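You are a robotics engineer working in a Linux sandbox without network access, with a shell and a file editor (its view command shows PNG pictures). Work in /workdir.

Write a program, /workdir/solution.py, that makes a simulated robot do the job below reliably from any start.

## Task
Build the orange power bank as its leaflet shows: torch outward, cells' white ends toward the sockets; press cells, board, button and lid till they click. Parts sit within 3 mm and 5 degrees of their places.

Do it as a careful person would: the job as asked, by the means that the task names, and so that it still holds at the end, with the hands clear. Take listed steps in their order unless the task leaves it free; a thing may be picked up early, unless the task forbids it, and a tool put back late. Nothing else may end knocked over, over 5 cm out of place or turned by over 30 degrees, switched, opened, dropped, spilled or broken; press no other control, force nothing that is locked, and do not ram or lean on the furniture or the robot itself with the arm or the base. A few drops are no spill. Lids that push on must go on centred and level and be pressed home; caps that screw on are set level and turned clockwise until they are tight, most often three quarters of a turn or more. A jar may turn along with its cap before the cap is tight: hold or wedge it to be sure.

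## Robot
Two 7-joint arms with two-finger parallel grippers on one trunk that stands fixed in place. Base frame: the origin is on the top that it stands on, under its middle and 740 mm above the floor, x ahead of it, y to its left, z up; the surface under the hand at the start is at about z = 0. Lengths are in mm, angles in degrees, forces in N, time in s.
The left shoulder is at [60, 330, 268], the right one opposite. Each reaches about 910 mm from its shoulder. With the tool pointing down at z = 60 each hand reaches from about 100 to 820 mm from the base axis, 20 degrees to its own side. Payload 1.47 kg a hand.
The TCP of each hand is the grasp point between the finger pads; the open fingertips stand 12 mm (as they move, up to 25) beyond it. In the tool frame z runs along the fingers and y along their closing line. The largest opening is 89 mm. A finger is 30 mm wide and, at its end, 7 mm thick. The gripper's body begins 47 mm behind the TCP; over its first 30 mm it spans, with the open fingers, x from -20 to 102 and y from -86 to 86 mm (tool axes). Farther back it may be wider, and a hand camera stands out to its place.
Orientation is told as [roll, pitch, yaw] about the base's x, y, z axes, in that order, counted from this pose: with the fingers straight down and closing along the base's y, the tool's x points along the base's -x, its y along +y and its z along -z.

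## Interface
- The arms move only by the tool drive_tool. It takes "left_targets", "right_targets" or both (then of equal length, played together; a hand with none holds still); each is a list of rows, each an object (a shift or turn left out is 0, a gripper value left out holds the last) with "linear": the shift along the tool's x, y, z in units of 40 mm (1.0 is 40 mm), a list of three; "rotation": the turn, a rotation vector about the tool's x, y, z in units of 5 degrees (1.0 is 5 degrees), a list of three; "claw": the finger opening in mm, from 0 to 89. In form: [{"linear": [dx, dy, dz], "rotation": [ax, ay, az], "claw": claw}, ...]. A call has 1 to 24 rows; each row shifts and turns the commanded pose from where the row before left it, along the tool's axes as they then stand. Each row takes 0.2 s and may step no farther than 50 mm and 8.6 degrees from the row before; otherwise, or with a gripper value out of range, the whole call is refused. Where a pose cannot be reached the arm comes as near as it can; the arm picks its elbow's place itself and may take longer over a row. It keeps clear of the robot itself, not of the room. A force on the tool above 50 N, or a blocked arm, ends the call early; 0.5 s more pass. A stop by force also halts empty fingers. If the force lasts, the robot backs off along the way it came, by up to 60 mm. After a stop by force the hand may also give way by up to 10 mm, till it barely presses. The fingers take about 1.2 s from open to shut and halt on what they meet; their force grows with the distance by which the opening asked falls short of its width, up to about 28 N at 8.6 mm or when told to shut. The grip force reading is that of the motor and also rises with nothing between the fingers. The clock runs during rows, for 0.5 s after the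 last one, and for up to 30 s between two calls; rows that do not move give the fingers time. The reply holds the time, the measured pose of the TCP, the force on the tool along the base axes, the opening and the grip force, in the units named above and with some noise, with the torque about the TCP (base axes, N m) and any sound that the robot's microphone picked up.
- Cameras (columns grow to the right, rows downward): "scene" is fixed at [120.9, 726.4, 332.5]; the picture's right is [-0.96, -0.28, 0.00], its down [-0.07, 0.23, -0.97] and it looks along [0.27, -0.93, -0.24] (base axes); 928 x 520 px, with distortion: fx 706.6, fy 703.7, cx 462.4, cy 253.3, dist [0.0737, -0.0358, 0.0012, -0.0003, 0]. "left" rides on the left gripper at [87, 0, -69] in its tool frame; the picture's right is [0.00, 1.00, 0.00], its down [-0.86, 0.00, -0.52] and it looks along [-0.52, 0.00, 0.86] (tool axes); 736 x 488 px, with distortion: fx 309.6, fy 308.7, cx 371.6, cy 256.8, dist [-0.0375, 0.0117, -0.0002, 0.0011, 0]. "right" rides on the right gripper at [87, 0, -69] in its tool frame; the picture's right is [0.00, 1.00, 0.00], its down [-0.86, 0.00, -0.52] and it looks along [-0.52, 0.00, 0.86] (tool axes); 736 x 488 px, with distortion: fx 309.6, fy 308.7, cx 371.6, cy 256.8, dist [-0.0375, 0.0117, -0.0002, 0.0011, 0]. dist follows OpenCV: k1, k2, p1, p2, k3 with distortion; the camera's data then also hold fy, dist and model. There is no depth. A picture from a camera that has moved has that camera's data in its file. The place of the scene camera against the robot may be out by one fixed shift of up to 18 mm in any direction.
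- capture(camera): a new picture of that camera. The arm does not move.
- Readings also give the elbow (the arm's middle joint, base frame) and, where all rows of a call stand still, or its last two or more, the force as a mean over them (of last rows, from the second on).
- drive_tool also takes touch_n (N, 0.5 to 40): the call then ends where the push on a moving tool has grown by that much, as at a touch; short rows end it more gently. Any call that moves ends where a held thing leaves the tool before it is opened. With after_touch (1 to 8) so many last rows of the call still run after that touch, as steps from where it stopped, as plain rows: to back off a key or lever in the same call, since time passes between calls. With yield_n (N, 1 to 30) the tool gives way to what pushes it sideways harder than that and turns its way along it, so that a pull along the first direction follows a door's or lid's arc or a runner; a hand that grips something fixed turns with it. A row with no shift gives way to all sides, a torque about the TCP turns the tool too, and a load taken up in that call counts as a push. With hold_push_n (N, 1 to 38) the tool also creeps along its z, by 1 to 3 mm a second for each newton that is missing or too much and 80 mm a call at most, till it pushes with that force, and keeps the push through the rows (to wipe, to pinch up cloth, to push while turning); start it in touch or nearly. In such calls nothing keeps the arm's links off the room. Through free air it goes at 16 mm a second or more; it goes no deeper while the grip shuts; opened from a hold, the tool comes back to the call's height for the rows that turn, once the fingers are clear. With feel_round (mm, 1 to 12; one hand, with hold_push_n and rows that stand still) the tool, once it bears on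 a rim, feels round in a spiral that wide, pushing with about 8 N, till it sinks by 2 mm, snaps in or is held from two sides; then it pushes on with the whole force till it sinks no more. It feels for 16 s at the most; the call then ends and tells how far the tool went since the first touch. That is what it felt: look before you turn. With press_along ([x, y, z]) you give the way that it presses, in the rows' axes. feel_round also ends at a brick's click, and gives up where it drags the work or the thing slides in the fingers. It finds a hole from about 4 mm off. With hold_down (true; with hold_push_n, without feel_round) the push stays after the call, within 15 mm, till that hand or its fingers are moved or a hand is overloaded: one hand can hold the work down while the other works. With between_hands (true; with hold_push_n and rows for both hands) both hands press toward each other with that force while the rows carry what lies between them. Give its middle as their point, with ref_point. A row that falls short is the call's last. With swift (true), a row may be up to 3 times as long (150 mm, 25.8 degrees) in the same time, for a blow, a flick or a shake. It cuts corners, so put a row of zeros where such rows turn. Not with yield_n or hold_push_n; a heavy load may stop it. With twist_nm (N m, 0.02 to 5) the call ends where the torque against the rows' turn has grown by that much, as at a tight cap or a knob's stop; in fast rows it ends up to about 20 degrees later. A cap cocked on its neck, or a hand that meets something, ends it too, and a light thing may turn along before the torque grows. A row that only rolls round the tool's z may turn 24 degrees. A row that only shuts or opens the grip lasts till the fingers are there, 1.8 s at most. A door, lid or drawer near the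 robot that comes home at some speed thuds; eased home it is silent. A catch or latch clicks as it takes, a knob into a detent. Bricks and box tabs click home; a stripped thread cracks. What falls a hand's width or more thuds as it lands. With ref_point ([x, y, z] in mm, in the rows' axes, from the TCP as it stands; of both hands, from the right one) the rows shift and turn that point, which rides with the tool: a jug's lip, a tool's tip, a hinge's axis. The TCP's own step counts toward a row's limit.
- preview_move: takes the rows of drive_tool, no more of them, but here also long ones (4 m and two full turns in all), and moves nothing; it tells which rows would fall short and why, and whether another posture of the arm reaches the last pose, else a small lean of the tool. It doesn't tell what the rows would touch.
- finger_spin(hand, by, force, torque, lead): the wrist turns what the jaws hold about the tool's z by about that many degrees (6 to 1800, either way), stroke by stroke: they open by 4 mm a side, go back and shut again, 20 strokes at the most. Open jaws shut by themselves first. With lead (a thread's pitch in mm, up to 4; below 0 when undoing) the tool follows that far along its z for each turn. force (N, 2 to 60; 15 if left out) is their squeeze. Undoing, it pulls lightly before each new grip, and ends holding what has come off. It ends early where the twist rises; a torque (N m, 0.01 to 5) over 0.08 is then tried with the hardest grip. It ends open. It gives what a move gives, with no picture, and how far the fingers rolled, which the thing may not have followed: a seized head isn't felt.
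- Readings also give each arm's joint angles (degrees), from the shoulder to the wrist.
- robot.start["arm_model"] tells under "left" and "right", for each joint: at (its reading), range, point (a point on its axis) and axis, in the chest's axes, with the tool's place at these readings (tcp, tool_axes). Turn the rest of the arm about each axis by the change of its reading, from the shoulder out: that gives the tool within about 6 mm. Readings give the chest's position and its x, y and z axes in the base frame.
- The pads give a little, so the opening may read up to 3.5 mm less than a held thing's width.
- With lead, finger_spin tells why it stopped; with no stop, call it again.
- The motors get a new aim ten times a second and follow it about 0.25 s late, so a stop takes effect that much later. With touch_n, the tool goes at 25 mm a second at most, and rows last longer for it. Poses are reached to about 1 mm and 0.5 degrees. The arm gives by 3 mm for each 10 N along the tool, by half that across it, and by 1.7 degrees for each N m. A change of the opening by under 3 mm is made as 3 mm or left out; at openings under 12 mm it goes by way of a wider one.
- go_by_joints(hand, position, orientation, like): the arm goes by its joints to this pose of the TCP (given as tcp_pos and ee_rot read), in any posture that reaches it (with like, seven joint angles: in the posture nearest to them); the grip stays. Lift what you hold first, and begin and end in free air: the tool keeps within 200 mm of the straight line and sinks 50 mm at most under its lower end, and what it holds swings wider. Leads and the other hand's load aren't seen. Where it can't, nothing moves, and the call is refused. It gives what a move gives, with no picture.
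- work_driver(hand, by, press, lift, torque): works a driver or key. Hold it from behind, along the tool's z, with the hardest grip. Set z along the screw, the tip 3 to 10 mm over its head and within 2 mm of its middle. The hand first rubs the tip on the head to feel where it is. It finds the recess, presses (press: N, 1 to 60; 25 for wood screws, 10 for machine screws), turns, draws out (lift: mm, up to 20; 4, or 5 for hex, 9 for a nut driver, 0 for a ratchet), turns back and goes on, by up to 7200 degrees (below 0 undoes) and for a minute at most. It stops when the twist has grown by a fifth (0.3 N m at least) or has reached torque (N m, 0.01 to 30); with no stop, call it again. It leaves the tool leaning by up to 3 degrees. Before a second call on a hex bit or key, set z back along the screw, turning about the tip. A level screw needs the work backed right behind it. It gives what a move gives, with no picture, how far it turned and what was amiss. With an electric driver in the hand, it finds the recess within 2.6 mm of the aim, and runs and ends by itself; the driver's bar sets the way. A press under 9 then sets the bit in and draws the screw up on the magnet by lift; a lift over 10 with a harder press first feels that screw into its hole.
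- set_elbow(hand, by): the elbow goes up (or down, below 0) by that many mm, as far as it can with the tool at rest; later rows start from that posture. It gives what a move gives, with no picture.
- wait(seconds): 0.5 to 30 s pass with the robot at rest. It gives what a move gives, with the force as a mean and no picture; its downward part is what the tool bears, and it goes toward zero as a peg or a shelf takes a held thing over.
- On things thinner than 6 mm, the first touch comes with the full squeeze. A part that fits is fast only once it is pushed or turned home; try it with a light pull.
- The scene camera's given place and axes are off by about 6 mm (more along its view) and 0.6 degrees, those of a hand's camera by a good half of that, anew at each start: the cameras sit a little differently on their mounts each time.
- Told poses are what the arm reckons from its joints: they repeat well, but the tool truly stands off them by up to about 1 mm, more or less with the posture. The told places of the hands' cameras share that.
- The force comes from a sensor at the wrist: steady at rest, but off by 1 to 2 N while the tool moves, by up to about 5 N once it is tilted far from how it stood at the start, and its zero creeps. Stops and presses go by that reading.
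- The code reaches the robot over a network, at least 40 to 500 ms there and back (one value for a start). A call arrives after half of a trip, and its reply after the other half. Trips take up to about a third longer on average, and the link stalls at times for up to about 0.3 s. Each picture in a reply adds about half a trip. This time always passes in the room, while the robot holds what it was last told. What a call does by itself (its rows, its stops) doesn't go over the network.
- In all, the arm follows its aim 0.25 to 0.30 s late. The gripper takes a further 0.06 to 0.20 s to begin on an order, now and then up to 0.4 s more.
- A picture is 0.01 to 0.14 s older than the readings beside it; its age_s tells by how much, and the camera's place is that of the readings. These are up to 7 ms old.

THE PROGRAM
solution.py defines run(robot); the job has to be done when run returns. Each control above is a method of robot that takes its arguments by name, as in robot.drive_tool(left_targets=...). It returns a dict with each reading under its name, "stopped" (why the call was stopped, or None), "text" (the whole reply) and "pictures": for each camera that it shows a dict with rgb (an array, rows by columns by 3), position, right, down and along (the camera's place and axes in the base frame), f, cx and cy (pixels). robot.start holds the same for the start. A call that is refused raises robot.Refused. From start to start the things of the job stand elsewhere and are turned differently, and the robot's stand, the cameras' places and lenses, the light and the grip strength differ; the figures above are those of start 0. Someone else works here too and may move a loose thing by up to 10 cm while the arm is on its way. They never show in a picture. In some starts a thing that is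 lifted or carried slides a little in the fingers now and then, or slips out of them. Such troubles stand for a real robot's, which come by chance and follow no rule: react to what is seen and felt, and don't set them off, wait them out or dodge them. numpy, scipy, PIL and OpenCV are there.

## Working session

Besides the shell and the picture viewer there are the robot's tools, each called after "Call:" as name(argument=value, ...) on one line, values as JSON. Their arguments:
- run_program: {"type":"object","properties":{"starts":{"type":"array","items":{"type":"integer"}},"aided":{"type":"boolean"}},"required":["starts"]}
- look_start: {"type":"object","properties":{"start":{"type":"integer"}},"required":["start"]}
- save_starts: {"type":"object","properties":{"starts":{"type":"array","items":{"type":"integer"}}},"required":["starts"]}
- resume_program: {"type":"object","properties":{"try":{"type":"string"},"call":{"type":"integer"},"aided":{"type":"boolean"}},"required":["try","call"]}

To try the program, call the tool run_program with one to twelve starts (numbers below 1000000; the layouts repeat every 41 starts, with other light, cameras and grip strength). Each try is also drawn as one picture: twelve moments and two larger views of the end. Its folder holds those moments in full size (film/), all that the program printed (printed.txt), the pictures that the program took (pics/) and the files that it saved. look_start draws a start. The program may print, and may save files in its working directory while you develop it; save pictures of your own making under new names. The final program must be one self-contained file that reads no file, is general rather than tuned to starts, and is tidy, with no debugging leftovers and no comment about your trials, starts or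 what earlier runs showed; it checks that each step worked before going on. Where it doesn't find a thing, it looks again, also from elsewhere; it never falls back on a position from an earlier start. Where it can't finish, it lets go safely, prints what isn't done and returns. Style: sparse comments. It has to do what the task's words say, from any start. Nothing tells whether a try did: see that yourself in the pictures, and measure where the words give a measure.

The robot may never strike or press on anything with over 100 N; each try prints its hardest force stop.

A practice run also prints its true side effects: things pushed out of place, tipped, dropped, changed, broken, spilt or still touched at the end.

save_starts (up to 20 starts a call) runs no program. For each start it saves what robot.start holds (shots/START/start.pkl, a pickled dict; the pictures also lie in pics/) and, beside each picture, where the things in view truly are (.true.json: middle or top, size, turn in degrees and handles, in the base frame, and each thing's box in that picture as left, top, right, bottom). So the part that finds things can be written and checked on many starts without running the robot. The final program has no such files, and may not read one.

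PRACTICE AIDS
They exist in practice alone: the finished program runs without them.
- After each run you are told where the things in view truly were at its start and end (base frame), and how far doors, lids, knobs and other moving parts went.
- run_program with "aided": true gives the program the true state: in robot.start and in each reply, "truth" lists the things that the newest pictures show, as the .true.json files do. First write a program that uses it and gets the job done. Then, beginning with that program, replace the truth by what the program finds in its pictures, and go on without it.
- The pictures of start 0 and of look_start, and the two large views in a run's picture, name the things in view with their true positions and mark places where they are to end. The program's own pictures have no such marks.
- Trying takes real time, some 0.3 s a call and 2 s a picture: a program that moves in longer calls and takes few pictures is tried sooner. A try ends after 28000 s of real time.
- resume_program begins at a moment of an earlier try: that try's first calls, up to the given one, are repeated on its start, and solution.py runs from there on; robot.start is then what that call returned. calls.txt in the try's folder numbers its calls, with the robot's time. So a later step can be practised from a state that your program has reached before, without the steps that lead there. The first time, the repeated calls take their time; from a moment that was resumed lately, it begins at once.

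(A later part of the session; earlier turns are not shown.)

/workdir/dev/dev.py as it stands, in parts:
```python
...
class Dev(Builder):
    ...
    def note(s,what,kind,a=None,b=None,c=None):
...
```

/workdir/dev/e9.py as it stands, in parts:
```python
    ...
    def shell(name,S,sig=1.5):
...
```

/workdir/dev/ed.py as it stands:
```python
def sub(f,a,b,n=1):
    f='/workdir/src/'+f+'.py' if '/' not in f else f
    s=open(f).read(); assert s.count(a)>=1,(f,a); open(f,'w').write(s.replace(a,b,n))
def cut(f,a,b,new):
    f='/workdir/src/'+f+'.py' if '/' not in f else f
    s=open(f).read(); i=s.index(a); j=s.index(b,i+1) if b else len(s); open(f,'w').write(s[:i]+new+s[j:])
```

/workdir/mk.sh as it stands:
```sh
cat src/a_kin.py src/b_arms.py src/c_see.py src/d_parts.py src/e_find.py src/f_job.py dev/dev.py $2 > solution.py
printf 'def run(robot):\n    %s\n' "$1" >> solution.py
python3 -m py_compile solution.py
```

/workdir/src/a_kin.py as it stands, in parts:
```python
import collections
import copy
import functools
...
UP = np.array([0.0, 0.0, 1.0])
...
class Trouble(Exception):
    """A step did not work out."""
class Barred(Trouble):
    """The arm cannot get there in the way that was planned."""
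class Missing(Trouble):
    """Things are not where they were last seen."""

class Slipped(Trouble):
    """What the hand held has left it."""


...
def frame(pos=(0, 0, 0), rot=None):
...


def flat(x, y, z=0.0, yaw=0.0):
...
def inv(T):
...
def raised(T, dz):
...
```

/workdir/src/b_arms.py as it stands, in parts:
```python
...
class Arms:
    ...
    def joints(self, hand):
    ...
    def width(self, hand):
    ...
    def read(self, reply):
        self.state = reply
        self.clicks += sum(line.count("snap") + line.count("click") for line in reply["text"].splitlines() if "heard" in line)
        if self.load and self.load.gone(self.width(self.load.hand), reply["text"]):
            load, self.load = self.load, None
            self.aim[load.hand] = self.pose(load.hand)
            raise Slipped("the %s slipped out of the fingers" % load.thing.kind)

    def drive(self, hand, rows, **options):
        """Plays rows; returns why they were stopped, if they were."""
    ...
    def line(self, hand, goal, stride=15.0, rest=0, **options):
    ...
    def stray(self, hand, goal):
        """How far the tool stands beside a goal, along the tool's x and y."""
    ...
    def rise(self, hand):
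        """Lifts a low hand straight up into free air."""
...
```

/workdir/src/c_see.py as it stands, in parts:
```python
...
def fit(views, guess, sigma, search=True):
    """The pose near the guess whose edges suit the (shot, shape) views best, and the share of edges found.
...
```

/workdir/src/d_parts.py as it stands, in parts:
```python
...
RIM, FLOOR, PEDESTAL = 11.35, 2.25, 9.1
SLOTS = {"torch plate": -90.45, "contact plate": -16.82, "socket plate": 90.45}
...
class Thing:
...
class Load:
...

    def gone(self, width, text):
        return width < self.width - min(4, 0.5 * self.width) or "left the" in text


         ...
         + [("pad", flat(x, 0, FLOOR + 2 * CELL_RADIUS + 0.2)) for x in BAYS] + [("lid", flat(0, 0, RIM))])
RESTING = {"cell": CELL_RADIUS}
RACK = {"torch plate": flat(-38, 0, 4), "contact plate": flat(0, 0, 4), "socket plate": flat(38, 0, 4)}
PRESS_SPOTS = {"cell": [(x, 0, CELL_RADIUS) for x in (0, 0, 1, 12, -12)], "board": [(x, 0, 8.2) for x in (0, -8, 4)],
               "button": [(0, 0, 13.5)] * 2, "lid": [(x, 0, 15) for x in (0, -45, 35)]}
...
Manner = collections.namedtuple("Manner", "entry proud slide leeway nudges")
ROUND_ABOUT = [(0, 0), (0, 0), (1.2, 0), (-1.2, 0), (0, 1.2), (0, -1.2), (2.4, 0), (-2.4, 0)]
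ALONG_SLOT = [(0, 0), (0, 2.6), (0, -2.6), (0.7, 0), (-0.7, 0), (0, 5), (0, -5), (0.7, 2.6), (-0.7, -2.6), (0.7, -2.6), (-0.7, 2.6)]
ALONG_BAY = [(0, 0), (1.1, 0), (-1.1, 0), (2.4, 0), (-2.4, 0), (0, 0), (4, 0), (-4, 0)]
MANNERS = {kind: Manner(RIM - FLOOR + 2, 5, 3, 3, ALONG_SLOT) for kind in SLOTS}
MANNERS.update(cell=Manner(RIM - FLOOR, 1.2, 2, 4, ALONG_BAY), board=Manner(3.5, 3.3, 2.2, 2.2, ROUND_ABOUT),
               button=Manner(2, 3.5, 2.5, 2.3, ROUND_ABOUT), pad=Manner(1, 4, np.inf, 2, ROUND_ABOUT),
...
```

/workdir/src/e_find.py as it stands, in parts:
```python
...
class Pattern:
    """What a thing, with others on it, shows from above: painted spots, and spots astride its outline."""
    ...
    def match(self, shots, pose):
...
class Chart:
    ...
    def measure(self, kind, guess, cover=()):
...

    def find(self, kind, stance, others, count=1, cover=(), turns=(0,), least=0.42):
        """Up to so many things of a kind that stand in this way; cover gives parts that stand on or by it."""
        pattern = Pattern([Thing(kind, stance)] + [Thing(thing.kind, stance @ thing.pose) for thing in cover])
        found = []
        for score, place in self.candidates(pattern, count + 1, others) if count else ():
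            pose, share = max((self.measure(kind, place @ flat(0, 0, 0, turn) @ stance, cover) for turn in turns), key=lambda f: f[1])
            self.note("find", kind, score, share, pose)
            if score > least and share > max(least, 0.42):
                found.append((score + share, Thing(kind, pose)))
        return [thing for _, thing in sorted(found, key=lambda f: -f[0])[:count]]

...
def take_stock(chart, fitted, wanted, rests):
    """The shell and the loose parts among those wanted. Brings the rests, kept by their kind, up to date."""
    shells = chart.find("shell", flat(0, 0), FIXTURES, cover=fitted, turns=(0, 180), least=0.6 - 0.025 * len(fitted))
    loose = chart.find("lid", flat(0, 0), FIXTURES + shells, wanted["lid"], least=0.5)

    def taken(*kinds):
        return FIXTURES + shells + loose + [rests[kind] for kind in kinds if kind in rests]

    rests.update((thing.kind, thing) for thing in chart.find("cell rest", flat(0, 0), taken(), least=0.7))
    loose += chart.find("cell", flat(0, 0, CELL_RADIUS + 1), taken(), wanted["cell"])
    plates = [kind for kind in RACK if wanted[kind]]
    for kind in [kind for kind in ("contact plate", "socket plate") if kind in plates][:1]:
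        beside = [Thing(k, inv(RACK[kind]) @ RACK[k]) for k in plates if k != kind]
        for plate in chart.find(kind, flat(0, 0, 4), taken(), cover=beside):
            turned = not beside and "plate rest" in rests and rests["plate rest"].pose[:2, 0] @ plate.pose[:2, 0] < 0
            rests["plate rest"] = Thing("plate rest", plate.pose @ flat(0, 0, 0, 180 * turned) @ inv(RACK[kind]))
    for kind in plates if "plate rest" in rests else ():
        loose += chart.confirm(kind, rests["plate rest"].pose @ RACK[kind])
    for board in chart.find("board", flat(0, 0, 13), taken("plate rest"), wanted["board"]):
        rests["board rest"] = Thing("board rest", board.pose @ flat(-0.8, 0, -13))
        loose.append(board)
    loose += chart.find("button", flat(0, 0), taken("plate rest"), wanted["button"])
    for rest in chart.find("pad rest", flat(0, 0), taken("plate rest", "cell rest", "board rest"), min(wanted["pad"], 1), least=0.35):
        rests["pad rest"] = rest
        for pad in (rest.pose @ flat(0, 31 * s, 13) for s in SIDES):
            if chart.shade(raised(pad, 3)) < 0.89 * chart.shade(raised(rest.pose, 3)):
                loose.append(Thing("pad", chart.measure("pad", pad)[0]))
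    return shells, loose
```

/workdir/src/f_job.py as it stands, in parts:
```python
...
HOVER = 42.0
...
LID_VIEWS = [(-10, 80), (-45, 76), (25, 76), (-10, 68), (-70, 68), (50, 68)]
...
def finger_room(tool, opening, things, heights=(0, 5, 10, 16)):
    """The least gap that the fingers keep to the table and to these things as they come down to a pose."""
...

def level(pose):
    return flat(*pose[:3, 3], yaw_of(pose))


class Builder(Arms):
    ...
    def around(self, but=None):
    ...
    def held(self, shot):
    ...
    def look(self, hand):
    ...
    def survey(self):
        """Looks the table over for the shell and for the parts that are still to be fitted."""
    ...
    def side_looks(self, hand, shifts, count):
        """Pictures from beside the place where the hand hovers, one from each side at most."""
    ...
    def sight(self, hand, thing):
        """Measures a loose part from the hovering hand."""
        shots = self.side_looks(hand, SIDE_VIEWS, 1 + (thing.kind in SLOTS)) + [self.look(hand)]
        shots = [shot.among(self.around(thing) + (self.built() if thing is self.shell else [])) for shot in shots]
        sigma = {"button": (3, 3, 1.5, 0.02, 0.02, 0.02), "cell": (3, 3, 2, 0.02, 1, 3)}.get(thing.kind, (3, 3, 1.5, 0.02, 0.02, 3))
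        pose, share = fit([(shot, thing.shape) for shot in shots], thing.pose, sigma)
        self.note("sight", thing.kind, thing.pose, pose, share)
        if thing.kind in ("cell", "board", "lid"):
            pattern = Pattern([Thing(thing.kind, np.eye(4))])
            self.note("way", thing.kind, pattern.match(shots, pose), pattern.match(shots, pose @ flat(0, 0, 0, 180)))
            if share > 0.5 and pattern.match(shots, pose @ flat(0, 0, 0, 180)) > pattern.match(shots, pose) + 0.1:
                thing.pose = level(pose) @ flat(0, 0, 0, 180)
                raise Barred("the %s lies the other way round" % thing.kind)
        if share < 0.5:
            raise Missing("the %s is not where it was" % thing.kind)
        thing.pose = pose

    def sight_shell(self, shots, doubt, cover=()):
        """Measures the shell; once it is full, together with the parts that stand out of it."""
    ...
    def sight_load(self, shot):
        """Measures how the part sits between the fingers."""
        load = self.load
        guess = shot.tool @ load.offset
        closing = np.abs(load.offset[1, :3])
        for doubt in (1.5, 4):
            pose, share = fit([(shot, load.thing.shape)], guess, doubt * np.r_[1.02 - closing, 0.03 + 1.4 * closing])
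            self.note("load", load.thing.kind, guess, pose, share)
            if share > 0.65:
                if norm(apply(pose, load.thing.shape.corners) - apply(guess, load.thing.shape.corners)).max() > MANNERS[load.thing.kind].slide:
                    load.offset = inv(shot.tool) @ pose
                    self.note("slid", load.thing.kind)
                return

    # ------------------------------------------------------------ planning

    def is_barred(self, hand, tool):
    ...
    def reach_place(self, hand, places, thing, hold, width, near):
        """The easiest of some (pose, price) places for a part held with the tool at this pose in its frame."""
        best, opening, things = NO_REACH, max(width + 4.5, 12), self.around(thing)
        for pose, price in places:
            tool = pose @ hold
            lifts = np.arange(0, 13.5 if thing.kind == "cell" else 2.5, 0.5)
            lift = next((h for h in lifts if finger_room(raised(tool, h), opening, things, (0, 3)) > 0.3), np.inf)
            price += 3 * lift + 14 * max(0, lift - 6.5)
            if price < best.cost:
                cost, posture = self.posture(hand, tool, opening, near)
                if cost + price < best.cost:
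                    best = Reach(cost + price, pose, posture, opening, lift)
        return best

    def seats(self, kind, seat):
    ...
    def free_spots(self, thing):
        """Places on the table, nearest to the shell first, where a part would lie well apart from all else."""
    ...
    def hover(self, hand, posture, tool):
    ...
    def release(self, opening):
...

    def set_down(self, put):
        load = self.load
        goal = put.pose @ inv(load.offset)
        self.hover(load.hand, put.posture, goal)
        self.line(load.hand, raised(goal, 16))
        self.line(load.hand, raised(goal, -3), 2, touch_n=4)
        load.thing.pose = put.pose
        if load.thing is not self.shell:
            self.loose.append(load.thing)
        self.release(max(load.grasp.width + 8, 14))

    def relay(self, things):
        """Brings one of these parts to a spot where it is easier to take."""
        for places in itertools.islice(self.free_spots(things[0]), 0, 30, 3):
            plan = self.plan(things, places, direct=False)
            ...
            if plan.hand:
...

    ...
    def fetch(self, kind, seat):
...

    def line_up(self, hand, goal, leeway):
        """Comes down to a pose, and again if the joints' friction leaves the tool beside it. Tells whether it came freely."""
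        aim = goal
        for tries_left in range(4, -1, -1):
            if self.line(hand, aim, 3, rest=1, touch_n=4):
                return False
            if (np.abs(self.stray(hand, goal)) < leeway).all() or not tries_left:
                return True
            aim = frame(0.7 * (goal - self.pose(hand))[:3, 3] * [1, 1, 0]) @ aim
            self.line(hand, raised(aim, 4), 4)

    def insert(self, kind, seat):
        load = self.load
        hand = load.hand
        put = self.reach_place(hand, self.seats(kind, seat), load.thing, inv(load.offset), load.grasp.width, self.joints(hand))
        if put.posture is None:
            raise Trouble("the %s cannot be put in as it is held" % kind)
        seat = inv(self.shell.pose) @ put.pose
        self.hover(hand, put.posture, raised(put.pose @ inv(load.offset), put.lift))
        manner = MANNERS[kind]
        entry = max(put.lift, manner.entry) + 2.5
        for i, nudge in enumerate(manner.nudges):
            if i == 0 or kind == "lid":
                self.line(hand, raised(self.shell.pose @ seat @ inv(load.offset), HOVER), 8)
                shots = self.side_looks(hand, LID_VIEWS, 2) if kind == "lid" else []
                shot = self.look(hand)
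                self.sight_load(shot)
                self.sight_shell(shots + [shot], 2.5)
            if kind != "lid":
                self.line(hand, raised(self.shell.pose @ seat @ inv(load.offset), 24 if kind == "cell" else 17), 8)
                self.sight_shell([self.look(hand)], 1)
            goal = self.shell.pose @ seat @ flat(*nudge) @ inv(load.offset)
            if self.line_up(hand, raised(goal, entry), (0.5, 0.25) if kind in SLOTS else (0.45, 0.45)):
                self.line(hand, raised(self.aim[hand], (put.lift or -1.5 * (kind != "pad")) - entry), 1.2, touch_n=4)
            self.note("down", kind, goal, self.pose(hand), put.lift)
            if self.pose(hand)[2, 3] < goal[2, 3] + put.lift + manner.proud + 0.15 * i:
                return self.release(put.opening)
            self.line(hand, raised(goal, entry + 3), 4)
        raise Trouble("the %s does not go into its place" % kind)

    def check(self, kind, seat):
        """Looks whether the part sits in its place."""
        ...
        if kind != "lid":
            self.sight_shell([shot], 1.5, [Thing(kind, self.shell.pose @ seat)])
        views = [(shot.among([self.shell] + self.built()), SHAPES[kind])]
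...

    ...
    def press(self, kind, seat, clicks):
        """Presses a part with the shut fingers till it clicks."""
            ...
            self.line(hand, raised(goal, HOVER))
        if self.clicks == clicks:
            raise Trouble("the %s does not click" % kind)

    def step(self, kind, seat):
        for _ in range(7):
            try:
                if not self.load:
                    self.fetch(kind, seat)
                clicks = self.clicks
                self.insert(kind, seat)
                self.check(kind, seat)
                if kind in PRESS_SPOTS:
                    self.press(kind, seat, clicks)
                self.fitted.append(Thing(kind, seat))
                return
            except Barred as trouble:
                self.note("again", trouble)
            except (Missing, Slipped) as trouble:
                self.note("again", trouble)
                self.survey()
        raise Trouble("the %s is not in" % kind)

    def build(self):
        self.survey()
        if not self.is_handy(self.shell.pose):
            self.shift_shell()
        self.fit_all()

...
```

```bash
cd /workdir && python3 - <<'E'
import re,glob,collections,numpy as np
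D=collections.defaultdict(list)
for f in glob.glob('runs/03[5]_*/log.txt')+glob.glob('runs/028_*/log.txt'):
    for l in open(f):
        m=re.match(r'>> #(\d+) (load|sight|check|shell) ([a-z ]*?) ?\[([^\]]*)\] ([\d.]+)',l)
        if m: D[m[2],m[3].strip()].append(float(m[5]))
for k in sorted(D): v=np.sort(D[k]); print(k,len(v),v[:7],np.median(v))
E
grep -h SLIDE -B2 runs/0{28,35}_*/log.txt | grep -E "^#|SLIDE" | sed -E 's/ +/ /g' | cut -c1-75 | head -60
```

```text
('check', 'board') 6 [0.92 0.94 0.95 0.95 0.97 0.98] 0.95
('check', 'button') 5 [0.81 0.98 0.99 1.   1.  ] 0.99
('check', 'cell') 41 [0.67 0.68 0.7  0.81 0.86 0.86 0.86] 0.92
('check', 'contact plate') 15 [0.63 0.77 0.77 0.8  0.82 0.82 0.82] 0.83
('check', 'lid') 4 [1. 1. 1. 1.] 1.0
('check', 'pad') 8 [0.93 0.94 0.96 0.96 0.96 0.98 1.  ] 0.96
('check', 'socket plate') 11 [0.64 0.71 0.73 0.74 0.78 0.84 0.9 ] 0.84
('check', 'torch plate') 20 [0.86 0.94 0.94 0.95 0.95 0.95 0.95] 0.96
('load', 'board') 11 [0.72 0.84 0.86 0.86 0.89 0.9  0.91] 0.9
('load', 'button') 9 [0.63 0.86 0.91 0.94 0.96 0.96 0.98] 0.96
('load', 'cell') 70 [0.22 0.26 0.49 0.53 0.57 0.6  0.66] 0.835
('load', 'contact plate') 26 [0.81 0.83 0.84 0.87 0.87 0.9  0.9 ] 0.95
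('load', 'lid') 8 [0.51 0.87 0.96 0.99 1.   1.   1.  ] 0.995
('load', 'pad') 11 [0.62 0.75 0.78 0.79 0.8  0.85 0.88] 0.85
('load', 'shell') 1 [0.9] 0.9
('load', 'socket plate') 21 [0.41 0.42 0.47 0.63 0.64 0.65 0.75] 0.82
('load', 'torch plate') 32 [0.58 0.61 0.61 0.75 0.81 0.87 0.88] 0.955
('shell', '') 456 [0.77 0.77 0.79 0.82 0.83 0.84 0.84] 0.96
('sight', 'board') 7 [0.8  0.87 0.92 0.92 0.93 0.95 0.98] 0.92
('sight', 'button') 6 [0.73 0.84 0.9  0.91 0.92 0.95] 0.905
('sight', 'cell') 48 [0.   0.   0.03 0.03 0.61 0.61 0.74] 0.87
('sight', 'contact plate') 19 [0.85 0.86 0.87 0.89 0.9  0.9  0.9 ] 0.91
('sight', 'lid') 4 [0.9  0.95 0.96 0.97] 0.955
('sight', 'pad') 8 [0.79 0.79 0.87 0.89 0.89 0.92 0.93] 0.89
('sight', 'shell') 2 [0.93 0.95] 0.94
('sight', 'socket plate') 15 [0.82 0.86 0.87 0.88 0.88 0.93 0.95] 0.95
('sight', 'torch plate') 21 [0.73 0.82 0.88 0.89 0.9  0.92 0.92] 0.94
#160 go_by_joints right {} t=204.0 p=[517.4, -270.1, 666.4] r=[32.0, -14.1,
#161 go_by_joints left {} t=205.8 p=[308.6, -275.6, 113.3] r=[4.6, 7.9, -17
>> #161 SLIDE socket plate [-0.08 -0. 0.18 9. ] w 2.4
#162 go_by_joints left {} t=207.0 p=[151.7, -231.4, 80.1] r=[-0.1, -0.1, -1
>> #162 SLIDE socket plate [-0.52 0.73 -0.48 -9. ] w 2.4
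#293 go_by_joints right {} t=364.2 p=[517.4, -270.1, 666.4] r=[32.0, -14.1,
#294 go_by_joints left {} t=367.6 p=[88.1, -158.4, 102.1] r=[3.0, 0.3, -50.
>> #294 SLIDE cell [-0.01 -1.33 -0.72 3. ] w 18.1
#295 go_by_joints left {} t=369.1 p=[133.4, -163.1, 76.5] r=[0.2, 0.1, -84.
>> #295 SLIDE cell [-0.16 0.46 0.42 -3. ] w 18.1
#390 go_by_joints right {} t=481.4 p=[517.4, -270.1, 666.4] r=[32.0, -14.1,
#391 go_by_joints left {} t=486.9 p=[299.7, -313.5, 151.4] r=[-19.6, 5.7, 2
>> #391 SLIDE board [ 1.22 0.04 -0.08 20. ] w 31.6
#392 go_by_joints left {} t=489.5 p=[146.0, -214.2, 78.3] r=[-0.1, 0.4, -85
>> #392 SLIDE board [ -0.52 -0.6 0.29 -20. ] w 31.6
#108 go_by_joints right {} t=164.1 p=[426.0, -496.1, 173.9] r=[-42.6, -26.2
>> #108 SLIDE contact plate [ 0.6 0.66 0.65 48. ] w 2.4
#46 go_by_joints right {} t=80.9 p=[517.4, -270.6, 666.9] r=[31.8, -13.8, -
#47 go_by_joints left {} t=83.1 p=[141.9, -202.5, 132.7] r=[-2.1, 9.6, 133.
>> #47 SLIDE torch plate [-0.98 -0.81 0.87 10. ] w 2.6
#48 go_by_joints left {} t=85.2 p=[325.8, -29.7, 79.1] r=[0.1, -0.1, -178.6
>> #48 SLIDE torch plate [ -1.25 0.41 1.44 -10. ] w 2.6
#103 preview_move right {} ['every row is in reach']
#104 drive_tool right {} t=189.0 p=[294.7, -385.4, 80.0] r=[-0.1, 0.1, -120
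>> #104 SLIDE contact plate [-0.87 -0.95 1. 0. ] w 2.4
#145 drive_tool right {} t=246.4 p=[245.3, -612.9, 80.3] r=[0.0, 0.2, 179.3
#146 go_by_joints right {} t=249.2 p=[425.2, -508.5, 155.6] r=[-33.7, 22.1,
>> #146 SLIDE socket plate [-0.53 -0.4 1.03 40. ] w 2.4
#142 drive_tool left {} t=188.4 p=[226.2, -375.6, 59.2] r=[0.0, 11.9, 163.8
>> #142 SLIDE socket plate [ 0.78 -0.94 0.47 -1. ] w 2.2
#144 go_by_joints right {} t=190.6 p=[517.7, -269.7, 666.3] r=[31.8, -14.0,
#145 go_by_joints left {} t=192.7 p=[251.7, -263.0, 137.3] r=[6.8, 18.2, 14
>> #145 SLIDE socket plate [-0.63 0.22 -0.33 9. ] w 2.2
#146 go_by_joints left {} t=194.0 p=[129.6, -180.1, 81.2] r=[-0.3, 12.0, 13
>> #146 SLIDE socket plate [ 0.29 0.24 0.27 -9. ] w 2.2
#225 go_by_joints right {} t=294.5 p=[516.9, -270.3, 666.2] r=[31.8, -14.0,
#226 go_by_joints left {} t=296.5 p=[248.4, -99.2, 76.2] r=[-0.2, 0.0, -138
>> #226 SLIDE cell [-0.23 -0.01 0.29 -2. ] w 18.1
#323 go_by_joints right {} t=416.5 p=[516.7, -270.2, 666.2] r=[31.8, -13.9,
#324 go_by_joints left {} t=418.8 p=[192.0, -146.2, 76.8] r=[0.0, -0.2, -13
>> #324 SLIDE cell [ 0.61 0.25 0.41 11. ] w 18.5
#47 go_by_joints right {} t=75.2 p=[517.7, -270.2, 666.5] r=[32.0, -13.8, -
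#48 go_by_joints left {} t=77.8 p=[245.6, -168.3, 120.9] r=[-3.1, 11.7, 72.
>> #48 SLIDE torch plate [-0.26 0.51 -0.28 3. ] w 2.4
#49 go_by_joints left {} t=80.0 p=[86.8, -94.7, 80.6] r=[0.1, 11.9, 98.6] F
>> #49 SLIDE torch plate [-0.61 -0.19 0.6 -3. ] w 2.4
#135 go_by_joints right {} t=188.8 p=[517.5, -270.3, 666.6] r=[32.0, -13.8,
#136 go_by_joints left {} t=192.2 p=[399.0, -85.7, 184.1] r=[4.4, 11.6, -11
>> #136 SLIDE socket plate [ 1.01 -0.63 -0.09 12. ] w 2.4
#137 go_by_joints left {} t=194.5 p=[267.1, -74.6, 80.4] r=[0.1, -0.1, -81.
>> #137 SLIDE socket plate [ 0.1 0.97 0.69 -12. ] w 2.4
#535 go_by_joints right {} t=709.7 p=[283.6, -19.0, 136.5] r=[8.8, -11.2, 1
>> #535 SLIDE pad [-0.01 0.33 0.21 14. ] w 36.8
#536 go_by_joints right {} t=711.0 p=[196.1, -84.4, 84.0] r=[0.2, 0.0, 9.6]
>> #536 SLIDE pad [ 0.14 -1.06 -0.11 -14. ] w 36.8
#102 drive_tool right {} t=158.9 p=[186.7, -396.6, 81.3] r=[0.0, 0.0, -176.
#103 go_by_joints right {} t=162.1 p=[287.0, -119.9, 102.6] r=[-26.8, 8.4, 
>> #103 SLIDE contact plate [-0.91 -0.36 -0.25 28. ] w 2.4
#88 go_by_joints right {} t=107.8 p=[517.7, -270.1, 666.1] r=[31.9, -14.1, 
#89 go_by_joints left {} t=109.9 p=[180.4, -226.5, 123.3] r=[-0.2, -4.6, 10
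```

```bash
cd /workdir && cp -r src /tmp/src_035 && python3 - <<'E'
exec(open('/workdir/dev/ed.py').read())
sub('a_kin','''class Slipped(Trouble):''','''class Stuck(Trouble):
    """The part does not go in as it is held."""


class Slipped(Trouble):''')
# polarity
sub('d_parts','''RESTING = {''','''HALF_TURN = flat(0, 0, 0, 180)
MISTAKES = {"shell": [HALF_TURN], "cell": [flat(-10.8, 0, 0, 180)]}  # poses that look much alike from afar
RESTING = {''')
sub('e_find','cover=(), turns=(0,), least=0.42):','cover=(), least=0.42):')
sub('e_find','''            pose, share = max((self.measure(kind, place @ flat(0, 0, 0, turn) @ stance, cover) for turn in turns), key=lambda f: f[1])
''','''            guesses = [place @ stance @ turn for turn in [np.eye(4)] + MISTAKES.get(kind, [])]
            pose, share = max((self.measure(kind, guess, cover) for guess in guesses), key=lambda f: f[1])
''')
sub('e_find','cover=fitted, turns=(0, 180), ','cover=fitted, ')
cut('f_job','''        pose, share = fit([(shot, thing.shape) for shot in shots], thing.pose, sigma)''','''        if share < 0.5:
            raise Missing("the %s is not where''','''        views = [(shot, thing.shape) for shot in shots]
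        pose, share = fit(views, thing.pose, sigma)
        self.note("sight", thing.kind, thing.pose, pose, share)
        if thing.kind in ("cell", "board", "lid"):
            pattern = Pattern([Thing(thing.kind, np.eye(4))])
            for turn in [HALF_TURN] + MISTAKES.get(thing.kind, []):
                turned, rival = fit(views, pose @ turn, sigma)
                self.note("way", thing.kind, share + pattern.match(shots, pose), rival + pattern.match(shots, turned))
                if rival > 0.5 and rival + pattern.match(shots, turned) > share + pattern.match(shots, pose) + 0.1:
                    thing.pose = level(turned)
                    raise Barred("the %s lies the other way round" % thing.kind)
''')
sub('f_job','''                    self.note("slid", load.thing.kind)
                return
''','''                    self.note("slid", load.thing.kind)
                return
        if share < 0.35 and load.thing.kind not in SLOTS:
            raise Stuck("the %s sits badly in the fingers" % load.thing.kind)
''')
sub('d_parts','''    def gone(self, width, text):
        return width < self.width - min(4, 0.5 * self.width) or "left the" in text''','''    def gone(self, width, grip):
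        return width < self.width - min(4, 0.5 * self.width) or (width < self.width - 0.7 and grip < 1)''')
sub('b_arms','self.load.gone(self.width(self.load.hand), reply["text"])','self.load.gone(self.width(self.load.hand), reply[self.load.hand + "_grasp_force"])')
# lift
sub('f_job','''def level(pose):''','''def least_lift(kind, tool, opening, things):
    """How far over its place a part has to be let go so that the fingers can open."""
    lifts = np.arange(0, 13.5 if kind == "cell" else 2.5, 0.5)
    return next((h for h in lifts if finger_room(raised(tool, h), opening, things, (0, 3)) > 0.3), np.inf)


def level(pose):''')
cut('f_job','''            lifts = np.arange(0, 13.5 if thing.kind''','''            price += 3 * lift''','''            lift = least_lift(thing.kind, tool, opening, things)
''')
cut('f_job','''    def set_down(self, put):''','''    def relay(''','''    def line_up(self, hand, goal, leeway):
        """Comes down to a pose, and again if the joints' friction leaves the tool beside it. Tells whether it came freely."""
        aim = goal
        for tries_left in range(3, -1, -1):
            if self.line(hand, aim, 3, rest=1, touch_n=4):
                return False
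            if (np.abs(self.stray(hand, goal)) < leeway).all() or not tries_left:
                return True
            aim = frame(0.7 * (goal - self.pose(hand))[:3, 3] * [1, 1, 0]) @ aim
            self.line(hand, raised(aim, 4), 4)

    def lower(self, goal, entry, stop):
        """Lowers the load till it touches, or to a height over the goal; a plate feels for its slot. Returns the height."""
        hand = self.load.hand
        if self.line_up(hand, raised(goal, entry), 0.45):
            self.line(hand, raised(self.aim[hand], stop - entry), 1.2, touch_n=4)
        if self.load.thing.kind in SLOTS and self.pose(hand)[2, 3] > goal[2, 3] + 3.5:
            self.note("feel", self.load.thing.kind, goal, self.pose(hand), 0)
            self.drive(hand, [{}, {}], hold_push_n=6, feel_round=4, press_along=(-UP @ goal[:3, :3]).tolist())
            self.aim[hand] = self.pose(hand)
        self.note("down", self.load.thing.kind, goal, self.pose(hand), stop)
        return self.pose(hand)[2, 3] - goal[2, 3]

    def set_down(self, put):
        load = self.load
        goal = put.pose @ inv(load.offset)
        self.hover(load.hand, put.posture, goal)
        self.line(load.hand, raised(goal, 22))
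        self.lower(goal, 14, put.lift or -4)
        load.thing.pose = put.pose
        if load.thing is not self.shell:
            self.loose.append(load.thing)
        self.release(max(load.grasp.width + 8, 14))

    def put_back(self):
        """Sets the load down where it came from, or else on a free spot."""
        load = self.load
        self.rise(load.hand)
        for places in itertools.islice(itertools.chain([[(load.thing.pose, 0)]], self.free_spots(load.thing)), 20):
            put = self.reach_place(load.hand, places, load.thing, inv(load.offset), load.grasp.width, self.joints(load.hand))
            if put.posture is not None:
                with contextlib.suppress(Barred):
                    return self.set_down(put)
        raise Trouble("the %s cannot be set down" % load.thing.kind)

''')
cut('f_job','''    def line_up(self, hand, goal, leeway):
        """Comes down to a pose, and again if the joints' friction leaves the tool beside it. Tells whether it came freely."""
        aim = goal
        for tries_left in range(4''','''    def check(''','''    def insert(self, kind, seat):
        load, manner = self.load, MANNERS[kind]
        hand = load.hand
        put = self.reach_place(hand, self.seats(kind, seat), load.thing, inv(load.offset), load.grasp.width, self.joints(hand))
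        if put.posture is None:
            raise Stuck("the %s cannot be put in as it is held" % kind)
        seat = inv(self.shell.pose) @ put.pose
        self.hover(hand, put.posture, raised(put.pose @ inv(load.offset), put.lift))
        for i, nudge in enumerate(manner.nudges):
            if i % 3 == 0 or kind == "lid":
                self.line(hand, raised(self.shell.pose @ seat @ inv(load.offset), HOVER), 8)
                shots = self.side_looks(hand, LID_VIEWS, 2) if kind == "lid" else []
                shot = self.look(hand)
                self.sight_load(shot)
                self.sight_shell(shots + [shot], 2.5)
            if kind != "lid":
                self.line(hand, raised(self.shell.pose @ seat @ inv(load.offset), 24 if kind == "cell" else 17), 8)
                self.sight_shell([self.look(hand)], 2.5 if i else 1)
            goal = self.shell.pose @ seat @ flat(*nudge) @ inv(load.offset)
            lift = min(least_lift(kind, goal, put.opening, self.around()), put.lift + 4) if kind == "cell" else put.lift
            entry = max(lift, manner.entry) + 2.5
            height = self.lower(goal, entry, lift or -1.5 * (kind != "pad"))
            if height < max(manner.proud, lift + 1.2) or (kind == "cell" and i > 4 and height < entry):
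                return self.release(put.opening)
            self.line(hand, raised(self.aim[hand], max(entry - height, 0) + 3), 4)
        raise Stuck("the %s does not go into its place" % kind)

''')
sub('f_job','self.sight_shell([shot], 1.5, [Thing','self.sight_shell([shot], 2.5, [Thing')
sub('f_job','''        if self.clicks == clicks:
            raise Trouble("the %s does not click" % kind)''','''        if self.clicks == clicks:
            self.loose.append(Thing(kind, self.shell.pose @ seat))
            raise Barred("the %s does not click" % kind)''')
cut('f_job','''    def step(self''','''    def build(''','''    def step(self, kind, seat):
        trouble = None
        for _ in range(8):
            try:
                if isinstance(trouble, Stuck):
                    self.put_back()
                if trouble and not isinstance(trouble, Barred):
                    self.survey()
                if not self.load:
                    self.fetch(kind, seat)
                clicks = self.clicks
                self.insert(kind, seat)
                self.check(kind, seat)
                if kind in PRESS_SPOTS:
                    self.press(kind, seat, clicks)
                self.fitted.append(Thing(kind, seat))
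                return
            except (Barred, Missing, Slipped, Stuck) as error:
                trouble = error
                self.note("again", trouble)
        raise trouble

''')
sub('a_kin','import copy','import contextlib\nimport copy')
cut('d_parts','ALONG_SLOT =','ALONG_BAY','ALONG_SLOT = [(0, 0), (0, 3), (0, -3), (0, 0), (0, 6), (0, -6)]\n')
sub('d_parts','cell=Manner(RIM - FLOOR, 1.2, 2, 4','cell=Manner(RIM - FLOOR, 5.5, 2, 4')
sub('d_parts','ALONG_BAY = [(0, 0), (1.1, 0), (-1.1, 0), (2.4, 0), (-2.4, 0), (0, 0), (4, 0), (-4, 0)]','ALONG_BAY = [(0, 0), (1.3, 0), (-1.3, 0), (2.8, 0), (-2.8, 0), (0, 0)]')
E
sh mk.sh 'attempt(Dev(robot))'; grep -n "line_up" src/f_job.py
```

```text
329:    def line_up(self, hand, goal, leeway):
343:        if self.line_up(hand, raised(goal, entry), 0.45):
```

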